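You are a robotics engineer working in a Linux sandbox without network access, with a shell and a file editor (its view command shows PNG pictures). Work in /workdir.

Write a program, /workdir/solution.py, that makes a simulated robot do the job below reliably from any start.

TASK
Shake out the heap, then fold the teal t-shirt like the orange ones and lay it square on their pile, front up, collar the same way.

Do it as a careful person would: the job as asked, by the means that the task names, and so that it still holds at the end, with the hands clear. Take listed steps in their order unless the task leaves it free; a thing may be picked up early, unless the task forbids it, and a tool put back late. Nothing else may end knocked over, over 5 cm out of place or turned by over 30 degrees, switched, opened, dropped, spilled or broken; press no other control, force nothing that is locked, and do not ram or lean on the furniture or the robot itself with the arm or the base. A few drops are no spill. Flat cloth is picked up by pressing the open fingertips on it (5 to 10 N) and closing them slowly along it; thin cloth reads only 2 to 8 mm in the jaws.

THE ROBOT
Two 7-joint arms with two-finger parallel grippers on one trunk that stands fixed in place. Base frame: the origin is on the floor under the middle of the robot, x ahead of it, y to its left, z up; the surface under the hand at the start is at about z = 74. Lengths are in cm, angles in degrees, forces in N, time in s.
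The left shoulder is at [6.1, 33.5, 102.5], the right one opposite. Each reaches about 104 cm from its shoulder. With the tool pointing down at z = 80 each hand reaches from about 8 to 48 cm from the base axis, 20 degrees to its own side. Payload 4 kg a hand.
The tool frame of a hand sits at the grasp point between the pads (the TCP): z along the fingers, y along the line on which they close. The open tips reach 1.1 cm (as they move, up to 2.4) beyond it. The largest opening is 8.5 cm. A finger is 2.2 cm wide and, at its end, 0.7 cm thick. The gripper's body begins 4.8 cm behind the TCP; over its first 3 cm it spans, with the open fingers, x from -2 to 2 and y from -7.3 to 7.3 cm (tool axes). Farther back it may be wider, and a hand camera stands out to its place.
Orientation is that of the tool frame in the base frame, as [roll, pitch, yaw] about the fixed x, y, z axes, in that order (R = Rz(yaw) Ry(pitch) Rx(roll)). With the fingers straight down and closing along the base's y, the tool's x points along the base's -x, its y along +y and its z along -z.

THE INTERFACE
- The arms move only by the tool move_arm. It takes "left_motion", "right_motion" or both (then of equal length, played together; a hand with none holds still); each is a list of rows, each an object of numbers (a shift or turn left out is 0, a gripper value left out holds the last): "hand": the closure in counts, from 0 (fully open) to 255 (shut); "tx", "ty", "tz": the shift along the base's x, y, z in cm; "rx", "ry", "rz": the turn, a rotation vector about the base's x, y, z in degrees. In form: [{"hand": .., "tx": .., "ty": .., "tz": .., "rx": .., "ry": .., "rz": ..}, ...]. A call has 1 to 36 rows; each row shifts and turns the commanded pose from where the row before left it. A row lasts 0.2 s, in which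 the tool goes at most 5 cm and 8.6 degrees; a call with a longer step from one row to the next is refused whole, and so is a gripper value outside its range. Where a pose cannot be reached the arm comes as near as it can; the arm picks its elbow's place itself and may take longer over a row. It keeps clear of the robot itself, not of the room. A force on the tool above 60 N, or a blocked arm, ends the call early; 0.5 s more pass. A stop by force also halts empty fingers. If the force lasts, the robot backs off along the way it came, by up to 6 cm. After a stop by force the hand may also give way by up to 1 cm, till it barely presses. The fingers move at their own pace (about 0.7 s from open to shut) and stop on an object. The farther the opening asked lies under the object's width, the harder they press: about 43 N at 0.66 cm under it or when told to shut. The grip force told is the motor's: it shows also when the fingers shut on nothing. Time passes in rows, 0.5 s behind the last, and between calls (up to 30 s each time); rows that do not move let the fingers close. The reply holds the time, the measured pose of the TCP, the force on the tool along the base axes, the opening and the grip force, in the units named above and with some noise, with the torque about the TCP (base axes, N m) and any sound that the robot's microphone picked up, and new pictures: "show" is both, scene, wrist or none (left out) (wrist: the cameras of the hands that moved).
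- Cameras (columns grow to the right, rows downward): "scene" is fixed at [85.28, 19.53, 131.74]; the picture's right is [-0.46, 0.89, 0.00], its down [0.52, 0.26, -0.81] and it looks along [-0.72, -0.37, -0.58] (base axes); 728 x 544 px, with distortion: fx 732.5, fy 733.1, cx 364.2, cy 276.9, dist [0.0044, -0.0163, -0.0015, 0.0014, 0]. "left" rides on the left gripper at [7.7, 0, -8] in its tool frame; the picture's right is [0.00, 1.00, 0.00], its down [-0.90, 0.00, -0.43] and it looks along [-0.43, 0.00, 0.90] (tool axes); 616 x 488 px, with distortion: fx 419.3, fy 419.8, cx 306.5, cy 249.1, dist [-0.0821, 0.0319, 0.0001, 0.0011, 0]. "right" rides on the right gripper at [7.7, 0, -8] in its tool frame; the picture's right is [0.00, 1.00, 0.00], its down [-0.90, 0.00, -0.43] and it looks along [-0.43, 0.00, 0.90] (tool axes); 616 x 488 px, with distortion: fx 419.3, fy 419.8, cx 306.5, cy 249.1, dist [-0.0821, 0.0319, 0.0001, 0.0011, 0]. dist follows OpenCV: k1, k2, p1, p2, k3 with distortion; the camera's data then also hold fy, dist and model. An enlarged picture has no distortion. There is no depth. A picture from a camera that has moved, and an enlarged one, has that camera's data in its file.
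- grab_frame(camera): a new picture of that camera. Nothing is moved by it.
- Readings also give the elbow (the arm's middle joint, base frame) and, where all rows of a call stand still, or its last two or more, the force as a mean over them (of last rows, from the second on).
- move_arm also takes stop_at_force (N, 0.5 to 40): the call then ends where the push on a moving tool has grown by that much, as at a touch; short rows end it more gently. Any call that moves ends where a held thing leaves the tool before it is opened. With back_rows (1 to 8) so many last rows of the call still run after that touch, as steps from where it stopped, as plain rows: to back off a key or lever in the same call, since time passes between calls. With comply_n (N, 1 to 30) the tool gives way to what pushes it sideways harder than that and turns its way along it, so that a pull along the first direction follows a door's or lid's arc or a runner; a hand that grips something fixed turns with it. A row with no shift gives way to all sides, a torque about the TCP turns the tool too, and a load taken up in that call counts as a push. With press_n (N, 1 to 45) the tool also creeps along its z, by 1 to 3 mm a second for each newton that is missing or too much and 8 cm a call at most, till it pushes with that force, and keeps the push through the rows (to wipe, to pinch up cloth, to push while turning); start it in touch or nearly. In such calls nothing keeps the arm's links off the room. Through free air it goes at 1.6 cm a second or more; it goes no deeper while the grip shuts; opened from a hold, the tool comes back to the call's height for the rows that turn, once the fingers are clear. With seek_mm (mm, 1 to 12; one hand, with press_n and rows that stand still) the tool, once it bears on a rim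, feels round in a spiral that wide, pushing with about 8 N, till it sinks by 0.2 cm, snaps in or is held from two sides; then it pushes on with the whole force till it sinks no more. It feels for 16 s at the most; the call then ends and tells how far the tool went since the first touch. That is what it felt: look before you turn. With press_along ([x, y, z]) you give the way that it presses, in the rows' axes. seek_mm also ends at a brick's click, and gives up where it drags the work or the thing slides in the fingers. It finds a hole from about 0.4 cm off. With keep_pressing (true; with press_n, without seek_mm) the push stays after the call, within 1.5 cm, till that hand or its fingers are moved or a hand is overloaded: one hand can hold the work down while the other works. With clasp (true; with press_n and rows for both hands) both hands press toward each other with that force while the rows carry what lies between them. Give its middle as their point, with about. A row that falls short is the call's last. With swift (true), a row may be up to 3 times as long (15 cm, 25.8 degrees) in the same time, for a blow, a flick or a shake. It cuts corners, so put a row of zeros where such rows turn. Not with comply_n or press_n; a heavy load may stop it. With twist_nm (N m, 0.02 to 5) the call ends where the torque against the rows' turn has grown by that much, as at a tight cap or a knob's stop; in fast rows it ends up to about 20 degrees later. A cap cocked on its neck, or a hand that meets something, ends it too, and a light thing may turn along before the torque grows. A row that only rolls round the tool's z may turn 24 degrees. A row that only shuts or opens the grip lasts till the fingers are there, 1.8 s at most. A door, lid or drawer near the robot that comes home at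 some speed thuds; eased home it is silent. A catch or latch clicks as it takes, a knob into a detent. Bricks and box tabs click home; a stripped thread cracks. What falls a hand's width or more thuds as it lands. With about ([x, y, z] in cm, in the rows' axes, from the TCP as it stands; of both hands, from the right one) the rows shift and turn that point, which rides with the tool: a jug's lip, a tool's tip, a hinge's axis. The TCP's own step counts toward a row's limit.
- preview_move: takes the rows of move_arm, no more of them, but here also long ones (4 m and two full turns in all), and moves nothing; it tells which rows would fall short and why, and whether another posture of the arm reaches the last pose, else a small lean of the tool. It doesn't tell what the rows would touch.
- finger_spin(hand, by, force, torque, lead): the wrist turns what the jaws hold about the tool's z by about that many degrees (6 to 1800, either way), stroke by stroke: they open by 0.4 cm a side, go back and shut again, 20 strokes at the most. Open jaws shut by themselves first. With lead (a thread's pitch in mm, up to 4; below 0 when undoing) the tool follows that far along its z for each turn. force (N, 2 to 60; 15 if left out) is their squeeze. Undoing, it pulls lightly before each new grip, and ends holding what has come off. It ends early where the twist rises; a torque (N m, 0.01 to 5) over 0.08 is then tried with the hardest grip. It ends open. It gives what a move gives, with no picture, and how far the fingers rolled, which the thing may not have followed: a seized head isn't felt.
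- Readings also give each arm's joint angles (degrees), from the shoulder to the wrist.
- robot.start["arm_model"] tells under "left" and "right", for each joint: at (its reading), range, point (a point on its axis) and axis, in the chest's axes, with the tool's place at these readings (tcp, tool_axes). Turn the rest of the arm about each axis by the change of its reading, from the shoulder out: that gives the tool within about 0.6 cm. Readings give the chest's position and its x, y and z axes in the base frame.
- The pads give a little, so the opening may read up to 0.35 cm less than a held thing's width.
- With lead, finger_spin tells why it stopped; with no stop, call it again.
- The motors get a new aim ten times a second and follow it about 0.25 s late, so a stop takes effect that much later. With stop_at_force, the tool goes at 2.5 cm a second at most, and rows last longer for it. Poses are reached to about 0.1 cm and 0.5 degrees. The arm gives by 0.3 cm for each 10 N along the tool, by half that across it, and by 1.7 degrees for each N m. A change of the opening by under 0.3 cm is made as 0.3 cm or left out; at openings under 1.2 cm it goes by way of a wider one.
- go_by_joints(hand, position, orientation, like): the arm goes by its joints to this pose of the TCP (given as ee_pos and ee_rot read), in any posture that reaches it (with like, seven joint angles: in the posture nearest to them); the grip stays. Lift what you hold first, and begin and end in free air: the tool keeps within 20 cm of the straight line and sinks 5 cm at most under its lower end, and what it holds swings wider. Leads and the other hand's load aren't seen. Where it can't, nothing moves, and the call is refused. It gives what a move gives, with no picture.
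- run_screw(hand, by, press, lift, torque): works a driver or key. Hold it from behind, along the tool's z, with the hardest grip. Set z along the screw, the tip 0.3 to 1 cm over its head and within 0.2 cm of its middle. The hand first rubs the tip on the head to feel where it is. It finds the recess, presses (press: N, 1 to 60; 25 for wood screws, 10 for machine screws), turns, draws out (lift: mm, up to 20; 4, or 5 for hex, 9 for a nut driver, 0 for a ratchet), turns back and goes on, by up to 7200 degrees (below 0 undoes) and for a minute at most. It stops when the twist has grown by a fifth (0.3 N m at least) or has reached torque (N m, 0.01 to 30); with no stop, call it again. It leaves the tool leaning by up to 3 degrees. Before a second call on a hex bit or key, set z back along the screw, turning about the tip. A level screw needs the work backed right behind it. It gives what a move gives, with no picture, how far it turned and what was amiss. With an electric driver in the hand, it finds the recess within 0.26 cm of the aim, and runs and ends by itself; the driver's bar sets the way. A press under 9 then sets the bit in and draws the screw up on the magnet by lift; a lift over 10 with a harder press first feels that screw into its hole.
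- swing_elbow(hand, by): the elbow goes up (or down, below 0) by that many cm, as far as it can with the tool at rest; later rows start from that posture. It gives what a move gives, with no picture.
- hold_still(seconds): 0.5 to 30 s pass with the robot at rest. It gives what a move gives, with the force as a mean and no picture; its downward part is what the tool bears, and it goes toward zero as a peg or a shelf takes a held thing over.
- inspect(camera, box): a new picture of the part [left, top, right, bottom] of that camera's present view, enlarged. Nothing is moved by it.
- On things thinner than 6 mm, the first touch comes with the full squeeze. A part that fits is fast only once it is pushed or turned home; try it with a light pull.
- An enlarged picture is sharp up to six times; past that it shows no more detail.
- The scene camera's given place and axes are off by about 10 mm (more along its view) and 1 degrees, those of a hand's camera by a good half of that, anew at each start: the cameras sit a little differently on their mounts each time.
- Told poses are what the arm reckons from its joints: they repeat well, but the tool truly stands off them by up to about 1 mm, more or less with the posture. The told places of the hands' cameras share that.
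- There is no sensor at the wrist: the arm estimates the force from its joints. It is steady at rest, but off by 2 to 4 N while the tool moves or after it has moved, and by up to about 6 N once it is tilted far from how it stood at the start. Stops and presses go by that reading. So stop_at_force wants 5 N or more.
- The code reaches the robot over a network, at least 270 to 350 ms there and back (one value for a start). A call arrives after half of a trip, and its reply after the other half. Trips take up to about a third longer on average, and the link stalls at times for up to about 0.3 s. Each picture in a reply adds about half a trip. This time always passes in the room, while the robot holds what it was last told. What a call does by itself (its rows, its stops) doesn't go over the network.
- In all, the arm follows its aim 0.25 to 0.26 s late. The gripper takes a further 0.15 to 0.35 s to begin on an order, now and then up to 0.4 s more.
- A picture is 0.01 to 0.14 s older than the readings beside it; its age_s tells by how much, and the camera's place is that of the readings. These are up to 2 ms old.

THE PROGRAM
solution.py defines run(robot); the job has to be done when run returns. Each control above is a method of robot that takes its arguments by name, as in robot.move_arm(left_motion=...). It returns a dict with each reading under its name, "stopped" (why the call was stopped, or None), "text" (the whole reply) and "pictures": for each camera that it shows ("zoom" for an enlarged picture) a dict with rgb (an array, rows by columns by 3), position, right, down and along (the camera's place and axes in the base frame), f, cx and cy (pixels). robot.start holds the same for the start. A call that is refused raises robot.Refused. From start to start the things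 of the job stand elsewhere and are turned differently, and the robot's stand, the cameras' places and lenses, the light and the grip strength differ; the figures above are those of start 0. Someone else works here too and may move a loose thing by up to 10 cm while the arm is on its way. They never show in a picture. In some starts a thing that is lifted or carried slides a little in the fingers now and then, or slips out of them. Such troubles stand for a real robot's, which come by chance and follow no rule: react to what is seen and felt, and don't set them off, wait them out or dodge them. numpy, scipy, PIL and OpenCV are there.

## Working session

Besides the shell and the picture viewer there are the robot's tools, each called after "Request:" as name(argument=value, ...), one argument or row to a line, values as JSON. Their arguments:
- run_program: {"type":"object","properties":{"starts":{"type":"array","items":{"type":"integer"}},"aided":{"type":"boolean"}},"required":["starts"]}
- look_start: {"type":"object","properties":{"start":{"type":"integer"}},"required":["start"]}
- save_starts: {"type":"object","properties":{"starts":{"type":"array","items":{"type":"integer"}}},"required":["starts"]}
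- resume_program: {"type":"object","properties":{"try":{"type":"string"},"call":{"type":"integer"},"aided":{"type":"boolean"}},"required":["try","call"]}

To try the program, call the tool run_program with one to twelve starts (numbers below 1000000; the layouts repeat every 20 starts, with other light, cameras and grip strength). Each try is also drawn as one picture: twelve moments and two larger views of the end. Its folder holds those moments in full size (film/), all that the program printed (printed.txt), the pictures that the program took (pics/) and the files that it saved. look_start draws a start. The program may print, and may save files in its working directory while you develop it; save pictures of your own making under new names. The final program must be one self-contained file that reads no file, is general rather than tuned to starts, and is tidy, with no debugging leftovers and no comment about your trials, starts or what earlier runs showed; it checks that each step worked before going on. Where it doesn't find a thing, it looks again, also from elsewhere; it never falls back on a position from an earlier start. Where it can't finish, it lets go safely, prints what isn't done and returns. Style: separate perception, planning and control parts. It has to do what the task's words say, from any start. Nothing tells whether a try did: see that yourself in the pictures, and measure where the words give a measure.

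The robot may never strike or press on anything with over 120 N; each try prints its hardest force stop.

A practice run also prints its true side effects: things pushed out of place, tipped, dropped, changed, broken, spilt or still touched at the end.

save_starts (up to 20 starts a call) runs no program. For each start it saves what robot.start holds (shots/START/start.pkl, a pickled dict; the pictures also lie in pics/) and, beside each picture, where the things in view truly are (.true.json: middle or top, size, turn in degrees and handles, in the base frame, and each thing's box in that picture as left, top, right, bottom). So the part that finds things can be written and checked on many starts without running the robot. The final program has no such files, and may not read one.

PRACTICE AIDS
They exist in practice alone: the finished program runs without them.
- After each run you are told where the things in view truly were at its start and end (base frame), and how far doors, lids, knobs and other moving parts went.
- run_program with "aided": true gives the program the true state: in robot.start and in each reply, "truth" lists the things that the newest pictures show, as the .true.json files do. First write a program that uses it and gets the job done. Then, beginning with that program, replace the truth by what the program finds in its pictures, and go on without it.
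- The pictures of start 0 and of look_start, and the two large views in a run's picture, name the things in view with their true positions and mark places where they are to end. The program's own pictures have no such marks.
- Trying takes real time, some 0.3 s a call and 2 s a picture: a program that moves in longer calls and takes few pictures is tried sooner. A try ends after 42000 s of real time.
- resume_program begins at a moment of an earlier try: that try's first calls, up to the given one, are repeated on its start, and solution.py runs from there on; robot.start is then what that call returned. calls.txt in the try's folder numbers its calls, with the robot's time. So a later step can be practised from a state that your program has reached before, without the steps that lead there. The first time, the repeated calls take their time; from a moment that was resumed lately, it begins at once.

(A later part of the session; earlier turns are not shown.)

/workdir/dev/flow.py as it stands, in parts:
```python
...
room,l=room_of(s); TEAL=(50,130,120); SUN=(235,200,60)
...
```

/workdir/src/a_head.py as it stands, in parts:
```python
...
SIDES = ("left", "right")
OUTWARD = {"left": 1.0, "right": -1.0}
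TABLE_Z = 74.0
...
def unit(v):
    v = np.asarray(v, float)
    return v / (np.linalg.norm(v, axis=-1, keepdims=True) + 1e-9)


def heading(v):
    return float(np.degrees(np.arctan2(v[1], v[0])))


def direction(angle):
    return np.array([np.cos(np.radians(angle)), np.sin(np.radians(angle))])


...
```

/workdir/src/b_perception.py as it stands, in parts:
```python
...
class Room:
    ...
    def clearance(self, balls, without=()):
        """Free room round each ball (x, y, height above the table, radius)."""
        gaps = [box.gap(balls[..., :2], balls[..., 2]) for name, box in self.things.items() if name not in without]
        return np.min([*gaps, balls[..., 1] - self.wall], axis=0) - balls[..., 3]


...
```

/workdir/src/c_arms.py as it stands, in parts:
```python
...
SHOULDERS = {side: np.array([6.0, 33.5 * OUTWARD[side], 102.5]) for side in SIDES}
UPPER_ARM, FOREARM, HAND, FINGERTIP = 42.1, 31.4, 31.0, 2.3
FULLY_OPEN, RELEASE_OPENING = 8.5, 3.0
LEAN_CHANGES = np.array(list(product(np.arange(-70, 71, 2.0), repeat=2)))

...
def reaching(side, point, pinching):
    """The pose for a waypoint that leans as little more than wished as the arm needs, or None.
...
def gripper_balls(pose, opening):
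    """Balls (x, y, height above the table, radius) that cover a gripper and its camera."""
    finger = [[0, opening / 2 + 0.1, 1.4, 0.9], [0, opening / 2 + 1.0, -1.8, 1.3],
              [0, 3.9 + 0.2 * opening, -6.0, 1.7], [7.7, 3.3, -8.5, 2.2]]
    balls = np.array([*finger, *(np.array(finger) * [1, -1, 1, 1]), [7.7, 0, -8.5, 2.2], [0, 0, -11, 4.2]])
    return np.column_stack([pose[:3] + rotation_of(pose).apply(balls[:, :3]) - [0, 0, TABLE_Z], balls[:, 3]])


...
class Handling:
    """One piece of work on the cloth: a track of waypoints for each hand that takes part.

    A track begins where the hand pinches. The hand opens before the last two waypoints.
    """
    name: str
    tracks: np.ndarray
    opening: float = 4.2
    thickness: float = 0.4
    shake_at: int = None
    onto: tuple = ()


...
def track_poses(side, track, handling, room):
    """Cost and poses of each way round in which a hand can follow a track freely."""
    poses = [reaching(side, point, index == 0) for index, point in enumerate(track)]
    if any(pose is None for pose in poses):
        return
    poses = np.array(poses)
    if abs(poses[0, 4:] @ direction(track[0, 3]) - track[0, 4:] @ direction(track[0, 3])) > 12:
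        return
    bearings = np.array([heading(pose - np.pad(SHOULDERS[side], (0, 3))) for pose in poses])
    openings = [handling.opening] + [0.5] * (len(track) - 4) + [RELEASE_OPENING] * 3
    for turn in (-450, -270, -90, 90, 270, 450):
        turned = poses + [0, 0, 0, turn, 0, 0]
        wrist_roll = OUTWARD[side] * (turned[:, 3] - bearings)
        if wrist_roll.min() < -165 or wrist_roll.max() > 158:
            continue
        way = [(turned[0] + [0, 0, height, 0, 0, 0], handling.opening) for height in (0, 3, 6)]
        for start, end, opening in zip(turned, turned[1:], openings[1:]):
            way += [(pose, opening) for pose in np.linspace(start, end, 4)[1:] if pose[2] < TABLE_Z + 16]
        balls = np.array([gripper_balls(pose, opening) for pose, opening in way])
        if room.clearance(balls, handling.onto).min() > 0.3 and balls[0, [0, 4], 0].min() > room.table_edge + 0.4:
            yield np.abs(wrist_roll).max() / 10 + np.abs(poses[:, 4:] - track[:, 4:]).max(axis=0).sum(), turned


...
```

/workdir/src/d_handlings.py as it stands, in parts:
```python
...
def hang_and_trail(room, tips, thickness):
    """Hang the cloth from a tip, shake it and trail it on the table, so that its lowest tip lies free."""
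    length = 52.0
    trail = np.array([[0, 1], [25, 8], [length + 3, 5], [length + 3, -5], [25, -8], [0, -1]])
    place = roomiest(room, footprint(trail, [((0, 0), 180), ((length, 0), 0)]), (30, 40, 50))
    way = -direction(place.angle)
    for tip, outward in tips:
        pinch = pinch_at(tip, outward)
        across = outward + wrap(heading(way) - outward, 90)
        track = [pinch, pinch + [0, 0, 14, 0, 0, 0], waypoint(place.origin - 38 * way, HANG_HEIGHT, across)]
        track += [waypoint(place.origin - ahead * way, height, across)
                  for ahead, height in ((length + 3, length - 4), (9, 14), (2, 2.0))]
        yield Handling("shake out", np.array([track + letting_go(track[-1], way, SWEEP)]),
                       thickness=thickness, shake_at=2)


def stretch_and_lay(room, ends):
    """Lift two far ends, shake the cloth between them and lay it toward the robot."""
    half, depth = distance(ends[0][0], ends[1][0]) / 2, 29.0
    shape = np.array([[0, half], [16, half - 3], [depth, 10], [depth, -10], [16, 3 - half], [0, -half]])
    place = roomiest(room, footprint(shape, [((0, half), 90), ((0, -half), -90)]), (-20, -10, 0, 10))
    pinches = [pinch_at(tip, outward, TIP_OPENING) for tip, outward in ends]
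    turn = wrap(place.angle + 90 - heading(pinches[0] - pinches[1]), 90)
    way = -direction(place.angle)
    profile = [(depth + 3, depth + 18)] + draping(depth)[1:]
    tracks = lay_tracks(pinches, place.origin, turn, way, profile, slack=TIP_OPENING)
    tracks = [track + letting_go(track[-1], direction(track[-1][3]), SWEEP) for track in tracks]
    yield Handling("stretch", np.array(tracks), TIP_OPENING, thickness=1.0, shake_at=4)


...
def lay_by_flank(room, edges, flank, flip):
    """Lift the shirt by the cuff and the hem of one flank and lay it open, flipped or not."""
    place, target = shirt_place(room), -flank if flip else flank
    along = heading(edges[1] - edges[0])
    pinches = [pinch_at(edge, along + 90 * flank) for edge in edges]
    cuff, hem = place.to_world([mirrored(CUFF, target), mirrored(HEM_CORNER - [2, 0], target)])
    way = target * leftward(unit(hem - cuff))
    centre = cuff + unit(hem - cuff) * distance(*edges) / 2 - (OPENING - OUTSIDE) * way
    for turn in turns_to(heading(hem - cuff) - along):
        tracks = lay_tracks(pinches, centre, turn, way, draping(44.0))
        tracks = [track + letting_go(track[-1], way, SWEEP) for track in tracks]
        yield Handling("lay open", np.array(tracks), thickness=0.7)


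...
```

```bash
cd /workdir; cat src/e_control.py src/f_task.py dev/tail.py dev/variant.py dev/build.sh
```

```text
# ----------------------------------------------------------------------------
# Control
# ----------------------------------------------------------------------------

BRISK, STEADY, SLOW = 4.8, 3.2, 1.3     # cm a row
ROWS_A_CALL = 36
PINCH_FORCE = 7.0
EMPTY_JAWS = 0.08
OUTWARD_POSTURE = [12, 10, -12, 65, 10, 80, -20]


class Interrupted(Exception):
    """A move was stopped, fell short or lost the cloth."""


def closure(opening):
    return round(255 * (1 - opening / FULLY_OPEN))


class Hands:
    """Moves both arms through poses and tells when that went wrong."""

    def __init__(self, robot):
        self.robot, self.state = robot, robot.start
        self.yaws = {side: 0.0 for side in SIDES}

    def poses(self):
        return {side: pose_of(self.state[side + "_ee_pos"], self.state[side + "_ee_rot"], self.yaws[side])
                for side in SIDES}

    def face_outward(self):
        """Go to the postures in which the wrists can roll far both ways."""
        for side in SIDES:
            pose = LOOK_POSES[side] + [0, 8 * OUTWARD[side], -4, 0, 0, 0]
            angles = rotation_of(pose).as_euler("xyz", degrees=True)
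            self.state = self.robot.go_by_joints(hand=side, position=pose[:3].tolist(), orientation=angles.tolist(),
                                                 like=OUTWARD_POSTURE)

    def _course(self, legs, turn_a_row):
        """The poses of both hands after each row, for (step, cm a row) legs; the present ones first."""
        course = [self.poses()]
        for step, pace in legs:
            start, end = course[-1], {**course[-1], **step}
            changes = np.array([end[side] - start[side] for side in SIDES])
            count = max(1, np.linalg.norm(changes[:, :3], axis=1).max() / pace,
                        np.linalg.norm(changes[:, 3:], axis=1).max() / turn_a_row)
            for share in np.linspace(0, 1, int(np.ceil(count)) + 1)[1:]:
                course.append({side: start[side] + share * change for side, change in zip(SIDES, changes)})
        return course

    @staticmethod
    def _rows(course, side):
        rows = []
        for start, end in zip(course, course[1:]):
            turn = (rotation_of(end[side]) * rotation_of(start[side]).inv()).as_rotvec(degrees=True)
            rows.append(dict(zip(("tx", "ty", "tz", "rx", "ry", "rz"), map(float, [*(end[side] - start[side])[:3], *turn]))))
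        return rows

    def _play(self, rows, **options):
        self.state = self.robot.move_arm(**{side + "_motion": motion for side, motion in rows.items()}, **options)
        if self.state["stopped"]:
            raise Interrupted(self.state["stopped"])

    def _grip(self, sides, opening):
        self._play({side: [{"hand": closure(opening)}] for side in sides})

    def move(self, legs, opening=None, **options):
        """Go through (step, cm a row) legs, setting the jaws on the way, and check the arrival."""
        course = self._course(legs, 8.0)
        sides = [side for side in SIDES if any(side in step for step, _ in legs)]
        while len(course) > 1:
            part, course = course[:ROWS_A_CALL + 1], course[ROWS_A_CALL:]
            rows = {side: self._rows(part, side) for side in sides}
            if opening is not None:
                rows = {side: [dict(row, hand=closure(opening)) for row in motion] for side, motion in rows.items()}
            self.yaws = {side: (part[0][side][3] + part[-1][side][3]) / 2 for side in SIDES}
            self._play(rows, **(options if len(course) < 2 else {}))
            self.yaws = {side: part[-1][side][3] for side in SIDES}
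            if max(distance(self.poses()[side][:3], part[-1][side][:3]) for side in sides) > 1.5:
                raise Interrupted("a hand fell short")

    def pictures_from(self, poses):
        """Open the hands, go to poses and take the hand cameras' pictures at rest."""
        self.move([(step, BRISK) for step in [*passage(self.poses(), poses), poses]], FULLY_OPEN, show="wrist")
        return {side: self.state["pictures"][side] for side in poses}

    def _approach(self, plan):
        return passage(self.poses(), {**REST_POSES, **plan.above(13)})

    def can_do(self, plan):
        """Whether the robot's own preview lets both arms through a plan and back."""
        steps = [*self._approach(plan), *plan.steps(0)]
        steps += passage({**REST_POSES, **steps[-1]}, LOOK_POSES)
        course = self._course([(step, 100.0) for step in steps], 100.0)
        for part in (course, course[:-2]):
            try:
                reply = self.robot.preview_move(**{side + "_motion": self._rows(part, side) for side in SIDES})
                return "fall short" not in reply["text"]
            except self.robot.Refused:
                continue
        return False

    def _check_hold(self, sides):
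        for side in sides:
            if self.state[side + "_gripper_width"] < EMPTY_JAWS:
                raise Interrupted(f"the {side} hand holds nothing")

    def _pinch(self, plan):
        handling = plan.handling
        legs = [(step, BRISK) for step in self._approach(plan)] + [(plan.above(handling.thickness + 0.3), SLOW)]
        self.move(legs, handling.opening)
        self._play({side: [{}, {"hand": 255}] for side in plan.poses}, press_n=PINCH_FORCE)
        self._check_hold(plan.poses)

    def _carry(self, steps):
        low = [min(pose[2] for pose in step.values()) < TABLE_Z + 8 for step in steps]
        self.move([(step, STEADY if slow else BRISK) for step, slow in zip(steps, low)])
        self._check_hold(steps[0])

    def _shake(self, sides):
        self._play({side: [{"tz": -12}, {"tz": 12}] * 2 + [{}] for side in sides}, swift=True)

    def perform(self, plan):
        """Pinch, carry and let go as planned."""
        shake_at = plan.handling.shake_at
        self._pinch(plan)
        if shake_at:
            self._carry(plan.steps(1, shake_at + 1))
            self._shake(plan.poses)
        self._carry(plan.steps((shake_at or 0) + 1, -2))
        self._grip(plan.poses, RELEASE_OPENING)
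        self.move(list(zip(plan.steps(-2), (SLOW, BRISK))))

    def let_go(self):
        """After a mishap: open the jaws and rise clear of everything on the table."""
        for _ in range(3):
            try:
                self._grip(SIDES, RELEASE_OPENING + 1.5)
                risen = {side: pose + [0, 0, max(0.0, TABLE_Z + 20 - pose[2]), 0, 0, 0] for side, pose in self.poses().items()}
                return self.move([(risen, STEADY)])
            except Interrupted:
                continue


# ----------------------------------------------------------------------------
# The job
# ----------------------------------------------------------------------------

MOST_HANDLINGS = 40
CALIBRATION_VIEWS = [(48, 20, 106, -55, 6, -8), (52, 18, 108, 50, 0, 0), (48, 20, 116, -20, 38, -14)]


class GiveUp(Exception):
    """The job can't be finished."""


class Job:
    """Looks, chooses the next handling, has it done and looks again."""

    def __init__(self, robot):
        self.hands = Hands(robot)
        self.shots = [(side, robot.start["pictures"][side]) for side in SIDES]
        self.mounts = self.room = self.view = self.cloth = None
        self.handlings = 0

    def overhead(self, poses):
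        pictures = self.hands.pictures_from(poses)
        return Overhead(remounted(picture, self.mounts[side]) for side, picture in pictures.items())

    def look(self, height=0.4):
        self.view = self.overhead(LOOK_POSES)
        self.room.update(self.view)
        self.cloth = find_cloth(self.view, height)
        if self.cloth is None:
            raise GiveUp("the teal shirt is nowhere to be seen")

    def look_at_pile(self):
        place = self.room.things["orange"].frame.origin
        return self.overhead({"left": np.array([max(place[0] - 3.5, 41), place[1], 117, 0, 25, 0])})

    def prepare(self):
        """Calibrate the cameras and survey the table."""
        self.hands.face_outward()
        for view in CALIBRATION_VIEWS:
            poses = {side: np.array(view, float) * [1, OUTWARD[side], 1, OUTWARD[side], 1, OUTWARD[side]] for side in SIDES}
            self.shots += self.hands.pictures_from(poses).items()
        pictures = self.hands.pictures_from(LOOK_POSES)
        self.mounts = calibrate_mounts(self.shots + list(pictures.items())) or dict.fromkeys(SIDES, np.zeros(6))
        view = Overhead(remounted(picture, self.mounts[side]) for side, picture in pictures.items())
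        self.room = Room(find_table_edge(view))
        self.room.update(view)
        self.room.update(self.look_at_pile())
        self.look(1.0)

    def choose(self, handlings):
        for handling in handlings:
            for plan in plans_for(handling, self.room)[:4]:
                if self.hands.can_do(plan):
                    return plan
        return None

    def attempt(self, handlings, height=0.4):
        """Do the first handling that the arms can, and look; None if there is none, else whether it ran through."""
        plan = self.choose(handlings)
        if plan is None:
            return None
        self.handlings += 1
        if self.handlings > MOST_HANDLINGS:
            raise GiveUp("too many steps went wrong")
        try:
            self.hands.perform(plan)
            done = True
        except Interrupted as trouble:
            print(f"{plan.handling.name}: {trouble}")
            self.hands.let_go()
            done = False
        self.look(height)
        return done

    def shake_out(self):
        tips = find_hem_corners(self.cloth) + find_tips(self.cloth)
        thickness = 0.7 if self.cloth.area > 550 else 3.0
        done = self.attempt(hang_and_trail(self.room, tips, thickness), 0.8)
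        if done is None:
            raise GiveUp("no part of the shirt can be reached")
        if done:
            self.attempt(stretch_and_lay(self.room, find_ends(self.cloth)))

    def lay_open(self, fit):
        face_up = find_print(self.view, self.cloth, 0.4) is not None
        flanks = [(flank, *found) for flank in (1, -1) if (found := fit.flank(flank))]
        flanks.sort(key=lambda item: -item[2])
        return self.attempt(handling for flank, edges, _ in flanks for flip in (face_up, not face_up)
                            for handling in lay_by_flank(self.room, edges, flank, flip))

    def ready_to_fold(self, fit):
        return fit.flat and abs(fit.frame.angle) < 40 and find_print(self.view, self.cloth, 0.4) is None

    def first_flank_folds(self, fit):
        edges = {flank: fit.flank(flank) for flank in (1, -1)}
        if not all(edges.values()):
            return
        for pull, flank in product((0, 2, 4, 7), (-1, 1)):
            shift = (pull + OPENING / 2 + 0.5) * flank * leftward(direction(fit.frame.angle))
            later = Frame(fit.frame.origin + shift, fit.frame.angle)
            if plans_for(fold_flank(later, edges[-flank][0] + shift, -flank, FOLDED_SIZE[1] / 2, 0), self.room):
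                self.folded_flank, self.expected = flank, later
                yield fold_flank(fit.frame, edges[flank][0], flank, FOLDED_SIZE[1] / 2, pull)

    def refit(self, frame):
        shifts = [0, -1.5, 1.5, -3, 3]
        fits = [ShirtFit(self.cloth, Frame(frame.to_world([0, shift]), frame.angle)) for shift in shifts]
        return max(fits, key=lambda fit: fit.score)

    def flank_is_folded(self, fit, flank):
        edge = fold_edge(fit, flank)
        return np.abs(edge - FOLDED_SIZE[1] / 2).max() < 2.0

    def fold(self, fit):
        """Fold both flanks and then in half; the folded shirt's box, or None if a fold failed."""
        if not self.attempt(self.first_flank_folds(fit), 0.5):
            return None
        first = self.folded_flank
        fit = self.refit(self.expected)
        edges = fit.flank(-first)
        if not self.flank_is_folded(fit, first) or not edges:
            return None
        half_width = np.clip(FOLDED_SIZE[1] - np.median(fold_edge(fit, first)), 9.0, 10.0)
        if not self.attempt([fold_flank(fit.frame, edges[0], -first, half_width, 0)], 0.6):
            return None
        fit = self.refit(Frame(fit.frame.to_world([0, -first * OPENING / 2]), fit.frame.angle))
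        if not (self.flank_is_folded(fit, 1) and self.flank_is_folded(fit, -1)):
            return None
        if not self.attempt(fold_in_half(fit), 1.2):
            return None
        return folded_shirt(self.view, self.cloth, FOLDED_HEIGHT)

    def stack(self, packet):
        pile = find_pile(self.look_at_pile())
        if pile is None:
            raise GiveUp("the orange pile is nowhere to be seen")
        if not self.attempt(carry_to_pile(self.cloth, packet, pile), PILE_HEIGHT + 1.2):
            return False
        self.look_at_pile()
        return True

    def do(self):
        self.prepare()
        while True:
            fit, before = ShirtFit.best(self.cloth), self.handlings
            if self.ready_to_fold(fit):
                packet = self.fold(fit)
                if packet and self.stack(packet):
                    return
            if self.handlings == before and self.lay_open(fit) is None:
                self.shake_out()


def run(robot):
    job = Job(robot)
    try:
        job.do()
    except (GiveUp, Interrupted, robot.Refused) as reason:
        job.hands.let_go()
        print(f"Not done: {reason}")


# ---- development only -------------------------------------------------------
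import os, pickle, time
START = int(os.getcwd().split("start")[-1]) if "start" in os.getcwd() else 0
T0 = time.time(); LIMIT = [235.0]; ACTIVE = [0.0]; SEQ = [0]
def _teal(state):
    for t in state.get("truth", []) or []:
        if "teal" in t["name"]: return {k: t[k] for k in ("own_corners", "neck", "lies_open", "top_z") if k in t}
_play = Hands._play
def play(self, rows, **options):
    n = len(next(iter(rows.values())))
    held = any(self.state[a + "_gripper_width"] < 2.5 for a in SIDES)
    if held and "show" not in options and n > 2: options["show"] = "scene"
    try: _play(self, rows, **options)
    finally:
        s = self.state
        print(f"   t={s['time']} real={time.time()-T0:.0f} n={n} {options} {s['stopped']} |", *(f"{a[0]} {np.round(s[a+'_ee_pos'],1).tolist()} F{s[a+'_contact_force']} w{s[a+'_gripper_width']} g{s[a+'_grasp_force']} q7={s[a+'_joint angles'][6]} el{np.round(s[a+'_elbow']).astype(int).tolist()} |" for a in rows), flush=True)
        if "short" in s["text"]: print("   TEXT", [x for x in s["text"].split("\n") if "short" in x])
Hands._play = play
_perform = Hands.perform
def perform(self, plan):
    if ACTIVE[0] > LIMIT[0]: raise GiveUp("dev time limit")
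    print("DO", plan.handling.name, {a: (p[0].round(1).tolist(), p[-3].round(1).tolist()) for a, p in plan.poses.items()}, flush=True)
    self.last_plan = (plan.handling.name, plan.poses); t = self.state["time"]
    try: _perform(self, plan)
    finally: ACTIVE[0] += self.state["time"] - t
Hands.perform = perform
_can = Hands.can_do
def can(self, plan):
    ok = _can(self, plan)
    if not ok: print("   preview refuses", plan.handling.name, {a: p[0].round().tolist() for a, p in plan.poses.items()})
    return ok
Hands.can_do = can
_overhead = Job.overhead
def overhead(self, poses):
    view = _overhead(self, poses); SEQ[0] += 1
    pickle.dump(dict(pictures=view.pictures, truth=self.hands.state.get("truth"), plan=getattr(self.hands, "last_plan", None), edge=self.room.table_edge,
                     things={k: (b.frame.origin, b.frame.angle, b.size, b.height) for k, b in self.room.things.items()}), open(f"look{SEQ[0]:02d}.pkl", "wb"))
    print("LOOK", SEQ[0], "active", round(ACTIVE[0]), _teal(self.hands.state), flush=True)
    return view
Job.overhead = overhead
_choose = Job.choose
def choose(self, handlings):
    plan = _choose(self, handlings)
    if plan is None: print("   no plan", getattr(handlings, "__name__", ""))
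    return plan
Job.choose = choose
_run = run
def run(robot):
    try: _run(robot)
    finally: print(" " * 3000)
SWEEP = (1.5, 3.0, 0.3)[START % 3]
FOLD_LEAN = (35.0, 0.0)[START % 2]
_ready = Job.ready_to_fold
def ready(self, fit):
    print("   fit", round(fit.score), "share", np.mean(fit.gaps < 1.6).round(2), "extra", round(self.cloth.area - fit.covered), "frame", fit.frame.origin.round(1), round(fit.frame.angle))
    lenient = ACTIVE[0] > 95 and np.mean(fit.gaps < 1.6) > 0.7 and abs(fit.frame.angle) < 40 and find_print(self.view, self.cloth, 0.4) is None
    return _ready(self, fit) or lenient
Job.ready_to_fold = ready
def folded(self, fit, flank):
    edge = fold_edge(fit, flank); print("   edge", flank, edge.round(1))
    return np.median(np.abs(edge - 9.45)) < 3
Job.flank_is_folded = folded
#!/bin/bash
# usage: build.sh [dev]
cd /workdir
if [ "$1" = dev ]; then cat src/[a-y]_*.py dev/tail.py dev/variant.py > solution.py; else cat src/[a-y]_*.py > solution.py; fi
python -m py_compile solution.py && wc -l solution.py
```

```bash
cd /workdir; cat dev/flow.py dev/mock.py dev/layouts.py dev/lib2.py dev/t_plan.py dev/kin.py; ls runs
```

```text
"""Runs solution.py against the kinematic mock with a scripted cloth."""
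import sys, os, glob, json
s=int(sys.argv[1]); os.makedirs(f'/tmp/flow_start{s}',exist_ok=True); os.chdir(f'/tmp/flow_start{s}')
exec(open('/workdir/dev/mock.py').read()); exec(compile(open('/workdir/solution.py').read(),'/workdir/solution.py','exec')); exec(open('/workdir/dev/layouts.py').read())
room,l=room_of(s); TEAL=(50,130,120); SUN=(235,200,60)
def disc(c,r=2.3): return c+r*np.array([direction(a) for a in range(0,360,30)])
S=dict(polys=[l['heap']+np.array([[10,0],[4,8],[-3,11],[-10,1],[-4,-9],[3,-11]])],sun=None,z=74.5,face=s%2,flanks=[])
def render(pic,m):
    P=[(l['board'].to_world(rectangle(29,22.5)),74.9,(200,160,110)),(l['pile'].to_world(rectangle(22.9,18.9)),78.5,(200,110,50)),(disc(l['pile'].to_world([-5,0])),78.6,SUN)]
    P+=[(p,S['z'],TEAL) for p in S['polys']]+([(disc(S['sun']),S['z'],SUN)] if S['sun'] is not None else [])
    return render_polys(pic,P)
calibrate_mounts=lambda shots:None; find_table_edge=lambda v:room.table_edge; find_tub=lambda v:room.things['tub']
def through(a,b,A,B):
    fr=Frame(np.zeros(2),heading(B-A)-heading(np.array(b)-a)); return Frame((A+B)/2-fr.to_world((np.array(a)+b)/2),fr.angle)
_p=Hands.perform
def perf(self,plan):
    _p(self,plan); h=plan.handling; e=h.tracks[:,-3,:2]; S['sun']=None
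    if h.name=='shake out': S['polys']=[Frame(e[0],heading(h.tracks[0,3,:2]-e[0])).to_world([[-2,0],[25,7],[49,0],[25,-7]])]
    elif h.name=='stretch':
        e=e[np.argsort(e[:,1])]; f=1 if s%4<2 else -1; A,B=(e[0],e[1]) if f==-1 else (e[1],e[0])
        fr=through([10.5,-24.7*f],[44,16.*f],A,B); Q=SHIRT_OUTLINE*[1,f]; S['polys']=[fr.to_world(np.array([*Q[:9],*Q[12:]]))]; S['fr']=fr
    elif h.name=='lay open':
        way=unit(h.tracks[0,-3,:2]-h.tracks[0,-5,:2]); t=np.sign(leftward(e[1]-e[0])@way); was=np.sign(S['fr'].to_local(h.tracks[0,0,:2])[1])
        S['face']^=int(t!=was); fr=S['fr']=through([14,19.4*t],[42,12.6*t],e[0],e[1]); S['polys']=[fr.to_world(SHIRT_OUTLINE)]; S['flanks']=[]
        if S['face']: S['sun']=fr.to_world([15,0])
    elif h.name=='fold a flank':
        f=int(np.sign(S['fr'].to_local(h.tracks[0,0,:2])[1])); S['flanks'].append(f)
        fr=S['fr']=Frame(S['fr'].origin+h.tracks[0,1,:2]-h.tracks[0,0,:2]+S['fr'].axes[1]*f*2,S['fr'].angle); S['polys']=[fr.to_world(folded_outline(S['flanks']))]
    elif h.name=='fold in half': S['polys']=[S['fr'].to_world(rectangle(21.5,19)+[33,0])]; S['sun']=S['fr'].to_world([28,0])
    else: S['polys']=[l['pile'].to_world(rectangle(21.5,19))]; S['sun']=l['pile'].to_world([-5,0]); S['z']=80
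Hands.perform=perf
def pv(self,left_motion=None,right_motion=None):
    assert len(left_motion)==len(right_motion)<=36
    for m in (left_motion,right_motion):
        d=sum(np.linalg.norm([r[k] for k in ('tx','ty','tz')]) for r in m); t=sum(np.linalg.norm([r[k] for k in ('rx','ry','rz')]) for r in m)
        if d>400 or t>720: print('   preview too long',round(d),round(t)); raise self.Refused()
    return {'text':'every row is in reach'}
Mock.preview_move=pv
run(Mock(s,render))
"""Kinematic stand-in for the robot: catches program errors and unreachable rows; pictures come from a fixed top view."""
import sys, os, pickle, numpy as np, cv2
from scipy.spatial.transform import Rotation as Rot
exec(open('/workdir/dev/kin.py').read())
class Mock:
    class Refused(Exception): pass
    def __init__(s, start, render=None):
        s.start = pickle.load(open(f'/workdir/shots/{start}/start.pkl', 'rb')); s.render = render
        s.A = {a: Arm(s.start, a) for a in ('left', 'right')}; s.q = {a: s.A[a].q0.copy() for a in s.A}
        s.cmd = {a: s.A[a].fk(s.q[a])[:2] for a in s.A}; s.hand = {a: 0 for a in s.A}; s.t = 0; s.truth = []
    def reply(s, show=()):
        r = {'stopped': None, 'text': '', 'time': round(s.t, 1), 'pictures': {}, 'truth': s.truth}
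        for a in s.A:
            p, R, pts, _ = s.A[a].fk(s.q[a])
            r.update({a+'_ee_pos': p.round(2).tolist(), a+'_ee_rot': Rot.from_matrix(R).as_euler('xyz', degrees=True).round(1).tolist(), a+'_contact_force': [0, 0, 0], a+'_gripper_width': round(max(0.5, 8.5*(1-s.hand[a]/255)), 2), a+'_grasp_force': 20, a+'_joint angles': s.q[a].round().tolist(), a+'_elbow': pts[3].tolist()})
            if a in show:
                pic = dict(s.start['pictures'][a]); pic.update(position=p+R@[7.7, 0, -8], right=R@[0, 1, 0], down=R@[-0.903, 0, -0.43], along=R@[-0.43, 0, 0.903])
                pic['rgb'] = s.render(pic, s); r['pictures'][a] = pic
        if 'scene' in show: r['pictures']['scene'] = s.start['pictures']['scene']
        return r
    def move_arm(s, left_motion=None, right_motion=None, show=None, swift=False, **kw):
        m = {a: r for a, r in (('left', left_motion), ('right', right_motion)) if r}
        assert len({len(r) for r in m.values()}) == 1 and all(len(r) <= 36 for r in m.values())
        import json; json.dumps([m, kw])
        for a, rows in m.items():
            worst = 0
            for row in rows:
                d = np.array([row.get(k, 0) for k in ('tx', 'ty', 'tz')], float); v = np.array([row.get(k, 0) for k in ('rx', 'ry', 'rz')], float); k = 3 if swift else 1
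                assert np.linalg.norm(d) <= 5*k and np.linalg.norm(v) <= 8.6*k, row
                s.hand[a] = row.get('hand', s.hand[a]); assert 0 <= s.hand[a] <= 255
                s.cmd[a] = (s.cmd[a][0]+d, Rot.from_rotvec(v, degrees=True).as_matrix()@s.cmd[a][1])
                s.q[a], e = s.A[a].ik(*s.cmd[a], s.q[a], margin=0); worst = max(worst, e)
            if worst > 0.3: print('!!! SHORT', a, round(worst, 1), s.cmd[a][0].round(), s.q[a].round())
        s.t += 0.2*len(rows)+0.9
        return s.reply({'both': ['scene', *m], 'wrist': list(m), 'scene': ['scene']}.get(show, []))
    def go_by_joints(s, hand, position, orientation, like=None):
        s.cmd[hand] = (np.array(position), Rot.from_euler('xyz', orientation, degrees=True).as_matrix())
        s.q[hand], e = s.A[hand].ik(*s.cmd[hand], like if like is not None else s.q[hand]); assert e < 0.3
        return s.reply()
    def hold_still(s, seconds): s.t += seconds; return s.reply()
    def grab_frame(s, camera): return s.reply([camera])
def render_polys(pic, polys):
    img = np.full((488, 616, 3), 160, np.uint8)
    for poly, z, col in polys:
        d = np.c_[poly, np.full(len(poly), z)] - pic['position']; c = np.c_[d@pic['right'], d@pic['down'], d@pic['along']]
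        if (c[:, 2] < 1).any(): continue
        uv = cv2.projectPoints(c, np.zeros(3), np.zeros(3), np.array([[pic['f'], 0, pic['cx']], [0, pic['fy'], pic['cy']], [0, 0, 1]]), pic['dist'])[0]
        cv2.fillPoly(img, [np.clip(uv.reshape(-1, 2), -5000, 5000).astype(np.int32)], col)
    return img
def layout(s):
    T={}
    for f in glob.glob(f'/workdir/shots/{s}/pics/000_*.true.json'):
        j=json.load(open(f)); j=j if isinstance(j,list) else j.get('things',j)
        for t in j: T[(t['name'],t['centre'][1]>0)]=t
    g=lambda n,side: (lambda t: None if t is None else Frame(np.array(t['centre'][:2]),wrap(t['yaw']+90)))(T.get((n,side)))
    heap=[t for (n,_),t in T.items() if 'teal' in n][0]['centre']
    return dict(tub=g('laundry tub',False),board=g('laundry board',True),pile=g('folded orange t-shirt',True),heap=np.array(heap[:2]))
EDGE={0:24,1:19,2:29,3:24,4:24,5:19,6:19,7:19,8:24,9:19,10:19,11:19}
def room_of(s):
    l=layout(s); e=EDGE.get(s, 19 if l['heap'][0]<46.5 else 24 if l['heap'][0]<51.5 else 29)
    r=Room(e-0.3); r.things={'tub':Box(l['tub'],TUB_SIZE,8.5),'warm':Box(l['board'],np.array([29,22.5]),0.9),'orange':Box(l['pile'],np.array([24,20.3]),4.8)}
    return r,l
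def patch(*polys): return Patch.largest(painted(*polys),10)
def folded_outline(flanks,w=9.45):
    P=SHIRT_OUTLINE.copy(); Q=resample(P,0.3)[0]
    for f in flanks: Q[:,1]=f*np.minimum(f*Q[:,1],w)
    return Q
import glob, json, pickle, time, re, sys
for _f in sorted(glob.glob('/workdir/src/[a-y]_*.py')): exec(compile(open(_f).read(),_f,'exec'))
def L(f): return pickle.load(open(f,'rb'))
def natsort(fs): return sorted(fs,key=lambda f:[int(x) if x.isdigit() else x for x in re.split(r'(\d+)',f)])
def px(p,k=1): return (int(round(k*(p[1]-MAP_ORIGIN[1])/CELL)),int(round(k*(p[0]-MAP_ORIGIN[0])/CELL)))
def grid(ims,cols,name='/workdir/dev/v.png'):
    ims=list(ims)
    while len(ims)%cols: ims.append(np.zeros_like(ims[0]))
    cv2.imwrite(name,np.vstack([np.hstack(ims[i:i+cols]) for i in range(0,len(ims),cols)])[:,:,::-1])
def rgbview(view,h=0.4):
    seen=view.seen(h).astype(np.float32); ims=[cv2.remap(p['rgb'],*m,cv2.INTER_LINEAR) for p,m in zip(view.pictures,view._maps[h])]
    return (sum(i*s[...,None] for i,s in zip(ims,seen))/np.maximum(seen.sum(0),1)[...,None]).astype(np.uint8)
def poly(im,P,col,k=1,closed=True): cv2.polylines(im,[np.array([px(p,k) for p in P],np.int32)],closed,col,1)
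def crop(im,x0=17,x1=82,y0=-32,y1=32,k=1):
    a,b=px((x0,y0),k),px((x1,y1),k); return im[a[1]:b[1],a[0]:b[0]].copy()
def label(im,t,y=13): cv2.putText(im,str(t),(3,y),0,0.45,(255,0,0),1); return im
exec(open('/workdir/dev/lib2.py').read()); exec(open('/workdir/dev/layouts.py').read())
rng=np.random.default_rng(0); ims=[]
def n(hs,room):
    return sum(len(plans_for(h,room)) for h in hs)
for s in range(20):
    room,l=room_of(s); out={}; t0=time.time()
    heap=patch(l['heap']+np.array([[10,0],[4,8],[-3,11],[-10,1],[-4,-9],[3,-11]]))
    h=next(hang_and_trail(room,find_tips(heap),3)); out['hang']=n([h],room)
    tr=h.tracks[0]; a=tr[-3,:2]; w=unit(tr[3,:2]-a)
    trail=patch(Frame(a,heading(w)).to_world([[-2,0],[25,7],[49,0],[25,-7]]))
    h2=next(stretch_and_lay(room,find_ends(trail))); out['stretch']=n([h2],room)
    e=h2.tracks[:,-3,:2]; e=e[np.argsort(e[:,1])]; im=np.full(MAP_SHAPE+(3,),200,np.uint8)
    for f in (1,-1):
        S2,H1=np.array([10.5,-24.7*f]),np.array([44,16.*f]); A,B=(e[0],e[1]) if f==1 else (e[1],e[0])
        fr=Frame(np.zeros(2),heading(B-A)-heading(H1-S2)); fr=Frame((A+B)/2-fr.to_world((S2+H1)/2),fr.angle)
        Q=SHIRT_OUTLINE*[1,f]; pts=np.vstack([Q[:9]*[1,1],[S2],Q[-5:]]); pts=np.vstack([mirrored(p,1) for p in [*Q[:9],*Q[12:]]])
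        D=patch(fr.to_world(pts)); fit=ShirtFit(D,fr); fit.score=100; o=fit.flank(f)
        poly(im,D.outline,(150,150,255))
        out[f'D{f}']=[n(lay_by_flank(room,o[0],f,flip),room) for flip in (0,1)] if o else None
    pl=shirt_place(room); res=[]
    for k in range(6):
        fr=Frame(pl.origin+(rng.uniform(-2,2,2) if k else 0),pl.angle+(rng.uniform(-4,4) if k else 0)); c=patch(fr.to_world(SHIRT_OUTLINE)); fit=ShirtFit(c,fr)
        if k==0: out['relay']=[n(lay_by_flank(room,fit.flank(f)[0],f,flip),room) for f in (1,-1) for flip in (0,1)]
        j=Job.__new__(Job); j.room=room; ok='-'
        for h in j.first_flank_folds(fit):
            if plans_for(h,room):
                e2=j.expected; f2=Frame(e2.to_world([0,-j.folded_flank*2]),e2.angle); ok=f'{j.folded_flank}:{distance(e2.origin,fr.origin)-2.6:.0f}'
                c=patch(f2.to_world(folded_outline((1,-1)))); ok+=f'h{n(fold_in_half(ShirtFit(c,f2)),room)}'
                pk=Box(Frame(f2.to_world([33,0]),f2.angle),np.array([21.5,19]),2.0); c=patch(pk.corners)
                ok+=f"c{n(carry_to_pile(c,pk,Box(l['pile'],FOLDED_SIZE,4.8)),room)}"; break
        res.append(ok)
    print(s,out,pl.origin.round(),pl.angle,res,round(time.time()-t0,1))
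    for b in room.things.values(): poly(im,b.corners,(0,0,0))
    poly(im,pl.to_world(SHIRT_OUTLINE),(255,0,0)); poly(im,trail.outline,(0,150,0)); poly(im,[(room.table_edge,-60),(room.table_edge,60)],(0,0,0))
    ims.append(label(cv2.resize(crop(im,15,90,-60,55),None,fx=0.5,fy=0.5,interpolation=cv2.INTER_AREA),s))
grid(ims,5)
class Arm:
    def __init__(s, start, side):
        m = start["arm_model"][side]
        C = np.array(start["chest axes"], float).T; c = np.array(start["chest position"], float)
        s.q0 = np.array(m["at"]); s.lim = np.array(m["range"])
        s.pt = np.array(m["point"]) @ C.T + c; s.ax = np.array(m["axis"]) @ C.T
        s.ax /= np.linalg.norm(s.ax, axis=1)[:, None]
        s.tcp = C @ np.array(m["tcp"]) + c
        s.R0 = Rot.from_matrix(C @ np.array(m["tool_axes"]).T).as_matrix()
    def fk(s, q):
        steps = Rot.from_rotvec(s.ax * np.radians(q - s.q0)[:, None]).as_matrix()
        R = np.eye(3); t = np.zeros(3); pts = np.zeros((7, 3)); axs = np.zeros((7, 3))
        for i in range(7):
            pts[i] = R @ s.pt[i] + t; axs[i] = R @ s.ax[i]
            R = R @ steps[i]; t = pts[i] - R @ s.pt[i]
        return R @ s.tcp + t, R @ s.R0, pts, axs
    def ik(s, p, R, q, pref=None, it=60, margin=2):
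        q = np.array(q, float); lo = s.lim[:, 0] + margin; hi = s.lim[:, 1] - margin
        for k in range(it):
            P, Q, pts, axs = s.fk(q)
            e = np.r_[p - P, 30 * Rot.from_matrix(R @ Q.T).as_rotvec()]
            err = np.linalg.norm(e)
            if err < 0.05 and (pref is None or k > 20): break
            J = np.vstack([np.cross(axs, P - pts).T, 30 * axs.T])
            w = np.ones(7)
            for _ in range(3):
                Jw = J * w
                Ji = Jw.T @ np.linalg.inv(Jw @ Jw.T + 4 * np.eye(6))
                dq = np.degrees(Ji @ e)
                if pref is not None and k < 20: dq += 0.2 * w * ((np.eye(7) - Ji @ Jw) @ (w * (pref - q)))
                dq *= min(1, 15 / (np.abs(dq).max() + 1e-9))
                bad = ((q + dq > hi) & (q >= hi - 1e-6)) | ((q + dq < lo) & (q <= lo + 1e-6))
                if not bad.any(): break
                w[bad] = 0
            q = np.clip(q + dq, lo, hi)
        return q, err
002_start3
003_start3
003_start4
003_start6
004_start0
004_start1
004_start10
004_start11
004_start2
004_start3
004_start4
004_start5
004_start6
004_start7
004_start8
004_start9
005_start0
005_start1
005_start2
005_start3
```

```bash
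cd /workdir; cat > dev/why.py <<'EOF'
def why(handling, room):
    for sides in permutations(SIDES, len(handling.tracks)):
        if len(sides)==2:
            apart = unit((handling.tracks[0] - handling.tracks[1])[:, :2]) * OUTWARD[sides[0]]
            if apart[:,1].min() < -0.45: print('   ',sides,'cross',apart[:,1].round(2)); continue
        for side,track in zip(sides,handling.tracks):
            poses=[reaching(side,p,i==0) for i,p in enumerate(track)]
            if any(p is None for p in poses): print('   ',side,'unreachable',[t.round().tolist() for t,p in zip(track,poses) if p is None]); continue
            poses=np.array(poses)
            ln=abs(poses[0,4:]@direction(track[0,3])-track[0,4:]@direction(track[0,3]))
            bearings=np.array([heading(pose-np.pad(SHOULDERS[side],(0,3))) for pose in poses])
            openings=[handling.opening]+[0.5]*(len(track)-4)+[RELEASE_OPENING]*3
            res=[]
            for turn in (-450,-270,-90,90,270,450):
                turned=poses+[0,0,0,turn,0,0]; wr=OUTWARD[side]*(turned[:,3]-bearings)
                if wr.min()<-200 or wr.max()>200: continue
                way=[(turned[0]+[0,0,h,0,0,0],handling.opening) for h in (0,3,6)]
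                for a,b,o in zip(turned,turned[1:],openings[1:]): way+=[(p,o) for p in np.linspace(a,b,4)[1:] if p[2]<TABLE_Z+16]
                balls=np.array([gripper_balls(p,o) for p,o in way]); c=room.clearance(balls,handling.onto)
                res.append(f"roll {wr.min():.0f}..{wr.max():.0f} clr {c.min():.1f}@{np.unravel_index(c.argmin(),c.shape)[0]} edge {balls[0,[0,4],0].min()-room.table_edge:.1f}")
            print('   ',sides,side,track[0].round().tolist(),'lean',round(ln),res)
EOF
sed -i 's#^run(Mock(s,render))#exec(open("/workdir/dev/why.py").read())\nif len(sys.argv)>2:\n    _pf=plans_for\n    def plans_for(h,r):\n        o=_pf(h,r)\n        if not o: print("  WHY",h.name); why(h,r)\n        return o\nLIMIT[0]=200\nrun(Mock(s,render))#' dev/flow.py; timeout 500 python dev/flow.py 0 w | grep -v "^   t=" | cut -c1-260 | head -40
```

```text
LOOK 1 active 0 None
LOOK 2 active 0 None
   fit 38 share 0.13 extra 2 frame [ 48.9 -18. ] 60
   no plan <genexpr>
DO shake out {'left': ([45.8, 3.2, 76.3, 17.9, 0.0, 0.0], [30.9, -18.0, 78.3, -60.0, 0.0, 0.0])}
LOOK 3 active 20 None
DO stretch {'right': ([30.8, -18.1, 76.3, -58.9, 0.0, 0.0], [26.6, -29.7, 77.3, 0.9, -10.0, -4.0]), 'left': ([71.3, 5.6, 76.3, -57.0, 2.0, -2.0], [26.2, 13.8, 77.3, 2.8, 0.0, 0.0])}
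LOOK 4 active 39 None
   fit 155 share 0.6 extra 3 frame [50.1  6. ] -141
  WHY lay open
    ('left', 'right') left [53.0, -20.0, 0.0, -64.0, 0.0, 0.0] lean 0 ['roll -106..62 clr 2.8@0 edge 28.1']
    ('left', 'right') right [27.0, -32.0, 0.0, -64.0, 0.0, 0.0] lean 1 ['roll 4..159 clr 9.4@5 edge 2.9', 'roll -176..-21 clr 7.3@15 edge 2.9']
    ('right', 'left') cross [-0.43 -0.43 -0.94 -0.85 -0.1  -0.1  -0.1  -0.1  -0.1  -0.1  -0.1  -0.1 ]
  WHY lay open
    ('left', 'right') cross [ 0.43  0.43 -0.61 -0.93  0.1   0.1   0.1   0.1   0.1   0.1   0.1   0.1 ]
    ('right', 'left') right [53.0, -20.0, 0.0, -64.0, 0.0, 0.0] lean 0 ['roll -189..63 clr 2.8@0 edge 28.1']
    ('right', 'left') left [27.0, -32.0, 0.0, -64.0, 0.0, 0.0] lean 0 ['roll -167..98 clr 7.6@15 edge 2.7']
  WHY lay open
    ('left', 'right') left [53.0, -20.0, 0.0, -64.0, 0.0, 0.0] lean 0 ['roll -106..80 clr 1.4@15 edge 28.1']
    ('left', 'right') right [27.0, -32.0, 0.0, -64.0, 0.0, 0.0] lean 1 ['roll -6..159 clr 2.7@15 edge 2.9', 'roll -186..-21 clr 2.7@15 edge 2.9']
    ('right', 'left') cross [-0.43 -0.43 -0.98 -0.64  0.37  0.37  0.37  0.37  0.37  0.37  0.37  0.37]
  WHY lay open
    ('left', 'right') cross [ 0.43  0.43 -0.49 -1.   -0.37 -0.37 -0.37 -0.37 -0.37 -0.37 -0.37 -0.37]
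    ('right', 'left') right [53.0, -20.0, 0.0, -64.0, 0.0, 0.0] lean 0 ['roll -189..48 clr 1.4@15 edge 28.1']
    ('right', 'left') left [27.0, -32.0, 0.0, -64.0, 0.0, 0.0] lean 0 ['roll -153..98 clr 5.1@15 edge 2.7']
   no plan <genexpr>
DO shake out {'left': ([27.0, -32.8, 76.3, -27.0, 0.0, 0.0], [30.9, -18.0, 78.3, -60.0, 0.0, 0.0])}
LOOK 5 active 60 None
DO stretch {'right': ([31.0, -18.1, 76.3, -57.8, 0.0, 0.0], [26.6, -29.9, 77.3, 1.9, -10.0, -4.0]), 'left': ([71.9, 5.9, 76.3, -58.9, 2.0, -2.0], [26.2, 14.1, 77.3, 0.9, 0.0, 0.0])}
LOOK 6 active 80 None
   fit 155 share 0.61 extra 2 frame [50.1  6. ] -141
  WHY lay open
    ('left', 'right') left [53.0, -20.0, 0.0, -65.0, 0.0, 0.0] lean 0 ['roll -106..62 clr 2.8@0 edge 28.1']
    ('left', 'right') right [27.0, -32.0, 0.0, -65.0, 0.0, 0.0] lean 1 ['roll 4..160 clr 9.6@5 edge 2.8', 'roll -176..-20 clr 7.3@15 edge 2.8']
    ('right', 'left') cross [-0.43 -0.43 -0.94 -0.85 -0.1  -0.1  -0.1  -0.1  -0.1  -0.1  -0.1  -0.1 ]
  WHY lay open
    ('left', 'right') cross [ 0.43  0.43 -0.62 -0.93  0.1   0.1   0.1   0.1   0.1   0.1   0.1   0.1 ]
    ('right', 'left') right [53.0, -20.0, 0.0, -65.0, 0.0, 0.0] lean 0 ['roll -189..63 clr 2.8@0 edge 28.1']
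    ('right', 'left') left [27.0, -32.0, 0.0, -65.0, 0.0, 0.0] lean 0 ['roll -167..97 clr 7.5@15 edge 2.7']
  WHY lay open
```

```bash
cd /workdir; python - <<'EOF'
import re
p='src/c_arms.py'; s=open(p).read()
old=s[s.index("    for turn in (-450, -270"):s.index("        way = [(turned[0]")]
new='''    for turn in (-450, -270, -90, 90, 270, 450):
        wished_roll = OUTWARD[side] * (poses[:, 3] + turn - bearings)
        wrist_roll = np.clip(wished_roll, *WRIST_ROLL)
        twist = np.abs(wished_roll - wrist_roll).max()
        if twist > handling.twist:
            continue
        turned = poses.copy()
        turned[:, 3] = bearings + OUTWARD[side] * wrist_roll
'''
s=s.replace(old,new)
s=s.replace("            yield np.abs(wrist_roll).max() / 10 + np.abs(poses[:, 4:] - track[:, 4:]).max(axis=0).sum(), turned",
"""            leaning = np.abs(poses[:, 4:] - track[:, 4:]).max(axis=0).sum()
            crossing = max(0.0, -(OUTWARD[side] * poses[:, 1]).min())
            yield np.abs(wrist_roll).max() / 10 + twist + leaning + crossing, turned""")
s=s.replace("FULLY_OPEN, RELEASE_OPENING = 8.5, 3.0","FULLY_OPEN, RELEASE_OPENING = 8.5, 3.0\nWRIST_ROLL = (-160.0, 153.0)")
s=s.replace("    shake_at: int = None\n","    twist: float = 10.0\n    shake_at: int = None\n")
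open(p,'w').write(s)
p='src/d_handlings.py'; s=open(p).read()
s=s.replace('yield Handling("lay open", np.array(tracks), thickness=0.7)','yield Handling("lay open", np.array(tracks), thickness=0.7, twist=30.0)')
s=s.replace('thickness=1.0, shake_at=4)','thickness=1.0, twist=40.0, shake_at=4)')
s=s.replace('thickness=thickness, shake_at=2)','thickness=thickness, twist=40.0, shake_at=2)')
open(p,'w').write(s)
p='dev/t_plan.py'; s=open(p).read()
s=s.replace("A,B=(e[0],e[1]) if f==1 else (e[1],e[0])","A,B=(e[0],e[1]) if f==-1 else (e[1],e[0])")
open(p,'w').write(s)
EOF
time python dev/t_plan.py
```

```text
0 {'hang': 3, 'stretch': 2, 'D1': [3, 3], 'D-1': [2, 2], 'relay': [8, 6, 6, 6]} [26. -7.] 8.0 ['-1:-0h8c4', '1:-0h8c4', '-1:-0h0c4', '-1:-0h8c4', '1:0h8c4', '1:2h8c4'] 4.8
1 {'hang': 3, 'stretch': 2, 'D1': [3, 3], 'D-1': [2, 2], 'relay': [8, 8, 8, 8]} [21. -2.] 0.0 ['-1:-0h8c8', '-1:0h8c8', '1:0h8c8', '-1:0h8c8', '-1:-0h8c8', '-1:-0h8c8'] 4.4
2 {'hang': 3, 'stretch': 2, 'D1': [3, 3], 'D-1': [2, 2], 'relay': [8, 8, 6, 6]} [31. -6.] 0.0 ['-1:-0h8c8', '1:0h8c8', '-1:-0h8c8', '-1:-0h8c8', '-1:-0h8c8', '1:0h8c8'] 4.6
3 {'hang': 3, 'stretch': 2, 'D1': [2, 0], 'D-1': [1, 2], 'relay': [8, 2, 2, 2]} [ 27. -10.] 16.0 ['-1:-0h4c8', '1:0h4c8', '-1:0h0c8', '-1:-0h8c8', '1:0h4c8', '1:0h8c8'] 3.9
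4 {'hang': 3, 'stretch': 2, 'D1': [3, 3], 'D-1': [3, 3], 'relay': [8, 8, 3, 3]} [26. -3.] 4.0 ['-1:0h8c4', '1:-0h8c4', '-1:-0h8c4', '-1:0h8c4', '-1:-0h8c4', '-1:-0h8c4'] 4.3
5 {'hang': 3, 'stretch': 2, 'D1': [3, 3], 'D-1': [2, 2], 'relay': [8, 8, 8, 8]} [21. -7.] 8.0 ['-1:-0h8c8', '-1:-0h4c8', '-1:0h8c8', '-1:-0h8c8', '-1:-0h8c8', '-1:-0h8c8'] 4.3
6 {'hang': 3, 'stretch': 1, 'D1': [2, 2], 'D-1': [2, 2], 'relay': [8, 6, 6, 6]} [ 21. -12.] 0.0 ['-1:-0h8c4', '-1:0h8c4', '-1:-0h8c4', '-1:-0h8c4', '1:-0h8c4', '-1:0h8c4'] 4.3
7 {'hang': 3, 'stretch': 2, 'D1': [0, 0], 'D-1': [2, 2], 'relay': [8, 8, 4, 4]} [21. -4.] 8.0 ['-1:-0h8c8', '-1:0h8c8', '-1:-0h8c8', '-1:0h8c8', '-1:-0h8c8', '-1:0h8c8'] 4.1
8 {'hang': 3, 'stretch': 2, 'D1': [3, 3], 'D-1': [3, 3], 'relay': [8, 8, 3, 3]} [26. -1.] 0.0 ['-1:-0h8c8', '-1:-0h8c8', '1:0h8c8', '1:0h8c8', '-1:-0h8c8', '-1:0h8c8'] 4.5
9 {'hang': 3, 'stretch': 2, 'D1': [3, 3], 'D-1': [2, 2], 'relay': [8, 8, 3, 3]} [21. -5.] 8.0 ['-1:-0h8c8', '-1:-0h8c8', '-1:-0h8c8', '-1:0h8c8', '-1:-0h8c8', '-1:0h8c8'] 4.1
10 {'hang': 3, 'stretch': 2, 'D1': [3, 3], 'D-1': [2, 2], 'relay': [8, 8, 4, 4]} [21. -3.] 4.0 ['-1:0h8c4', '-1:0h8c4', '-1:-0h8c4', '-1:0h8c4', '-1:-0h8c4', '-1:0h8c4'] 4.2
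11 {'hang': 3, 'stretch': 2, 'D1': [0, 0], 'D-1': [2, 2], 'relay': [8, 8, 3, 3]} [21. -2.] 4.0 ['-1:0h8c4', '-1:0h8c4', '-1:0h8c4', '-1:-0h8c4', '-1:-0h8c4', '-1:0h8c4'] 4.1
12 {'hang': 3, 'stretch': 2, 'D1': [2, 2], 'D-1': [2, 2], 'relay': [8, 8, 4, 4]} [22. -5.] 12.0 ['-1:-0h8c8', '1:-0h8c8', '-1:-0h8c8', '-1:0h8c8', '-1:-0h6c8', '1:-0h4c8'] 4.2
13 {'hang': 3, 'stretch': 2, 'D1': [3, 3], 'D-1': [2, 2], 'relay': [8, 8, 8, 8]} [21. -3.] 4.0 ['-1:0h8c8', '-1:-0h8c8', '-1:-0h8c8', '-1:0h8c8', '-1:-0h8c8', '-1:-0h8c8'] 4.2
14 {'hang': 3, 'stretch': 2, 'D1': [2, 2], 'D-1': [2, 2], 'relay': [8, 8, 4, 4]} [21. -4.] 8.0 ['-1:-0h8c4', '1:-0h8c4', '-1:-0h8c4', '-1:0h8c4', '-1:-0h8c4', '-1:-0h2c4'] 4.3
15 {'hang': 3, 'stretch': 2, 'D1': [3, 3], 'D-1': [2, 2], 'relay': [8, 8, 4, 4]} [21. -1.] 0.0 ['-1:-0h8c4', '1:0h8c4', '-1:0h8c4', '-1:-0h8c4', '1:0h8c4', '1:2h8c4'] 4.9
16 {'hang': 3, 'stretch': 2, 'D1': [0, 0], 'D-1': [1, 1], 'relay': [4, 2, 0, 0]} [ 32. -14.] 16.0 ['-1:-0h8c8', '-1:-0h4c8', '-1:-0h8c8', '-1:0h8c8', '1:0h8c8', '-1:0h8c8'] 3.7
17 {'hang': 3, 'stretch': 2, 'D1': [2, 2], 'D-1': [2, 2], 'relay': [8, 8, 4, 4]} [21. -4.] 8.0 ['-1:-0h8c4', '-1:-0h8c4', '-1:-0h8c4', '-1:0h8c4', '-1:-0h8c4', '1:-0h8c4'] 4.3
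18 {'hang': 3, 'stretch': 2, 'D1': [0, 0], 'D-1': [2, 2], 'relay': [8, 8, 2, 2]} [22. -3.] 12.0 ['-1:-0h8c8', '-', '1:0h8c8', '1:2h8c8', '-', '1:2h8c8'] 5.4
19 {'hang': 3, 'stretch': 2, 'D1': [3, 3], 'D-1': [2, 2], 'relay': [8, 8, 8, 8]} [21. -3.] 0.0 ['-1:-0h8c4', '-1:0h8c4', '-1:-0h8c4', '-1:-0h8c4', '-1:-0h8c4', '-1:-0h8c4'] 4.2
real	1m27.145s
user	1m24.884s
sys	0m2.438s
```

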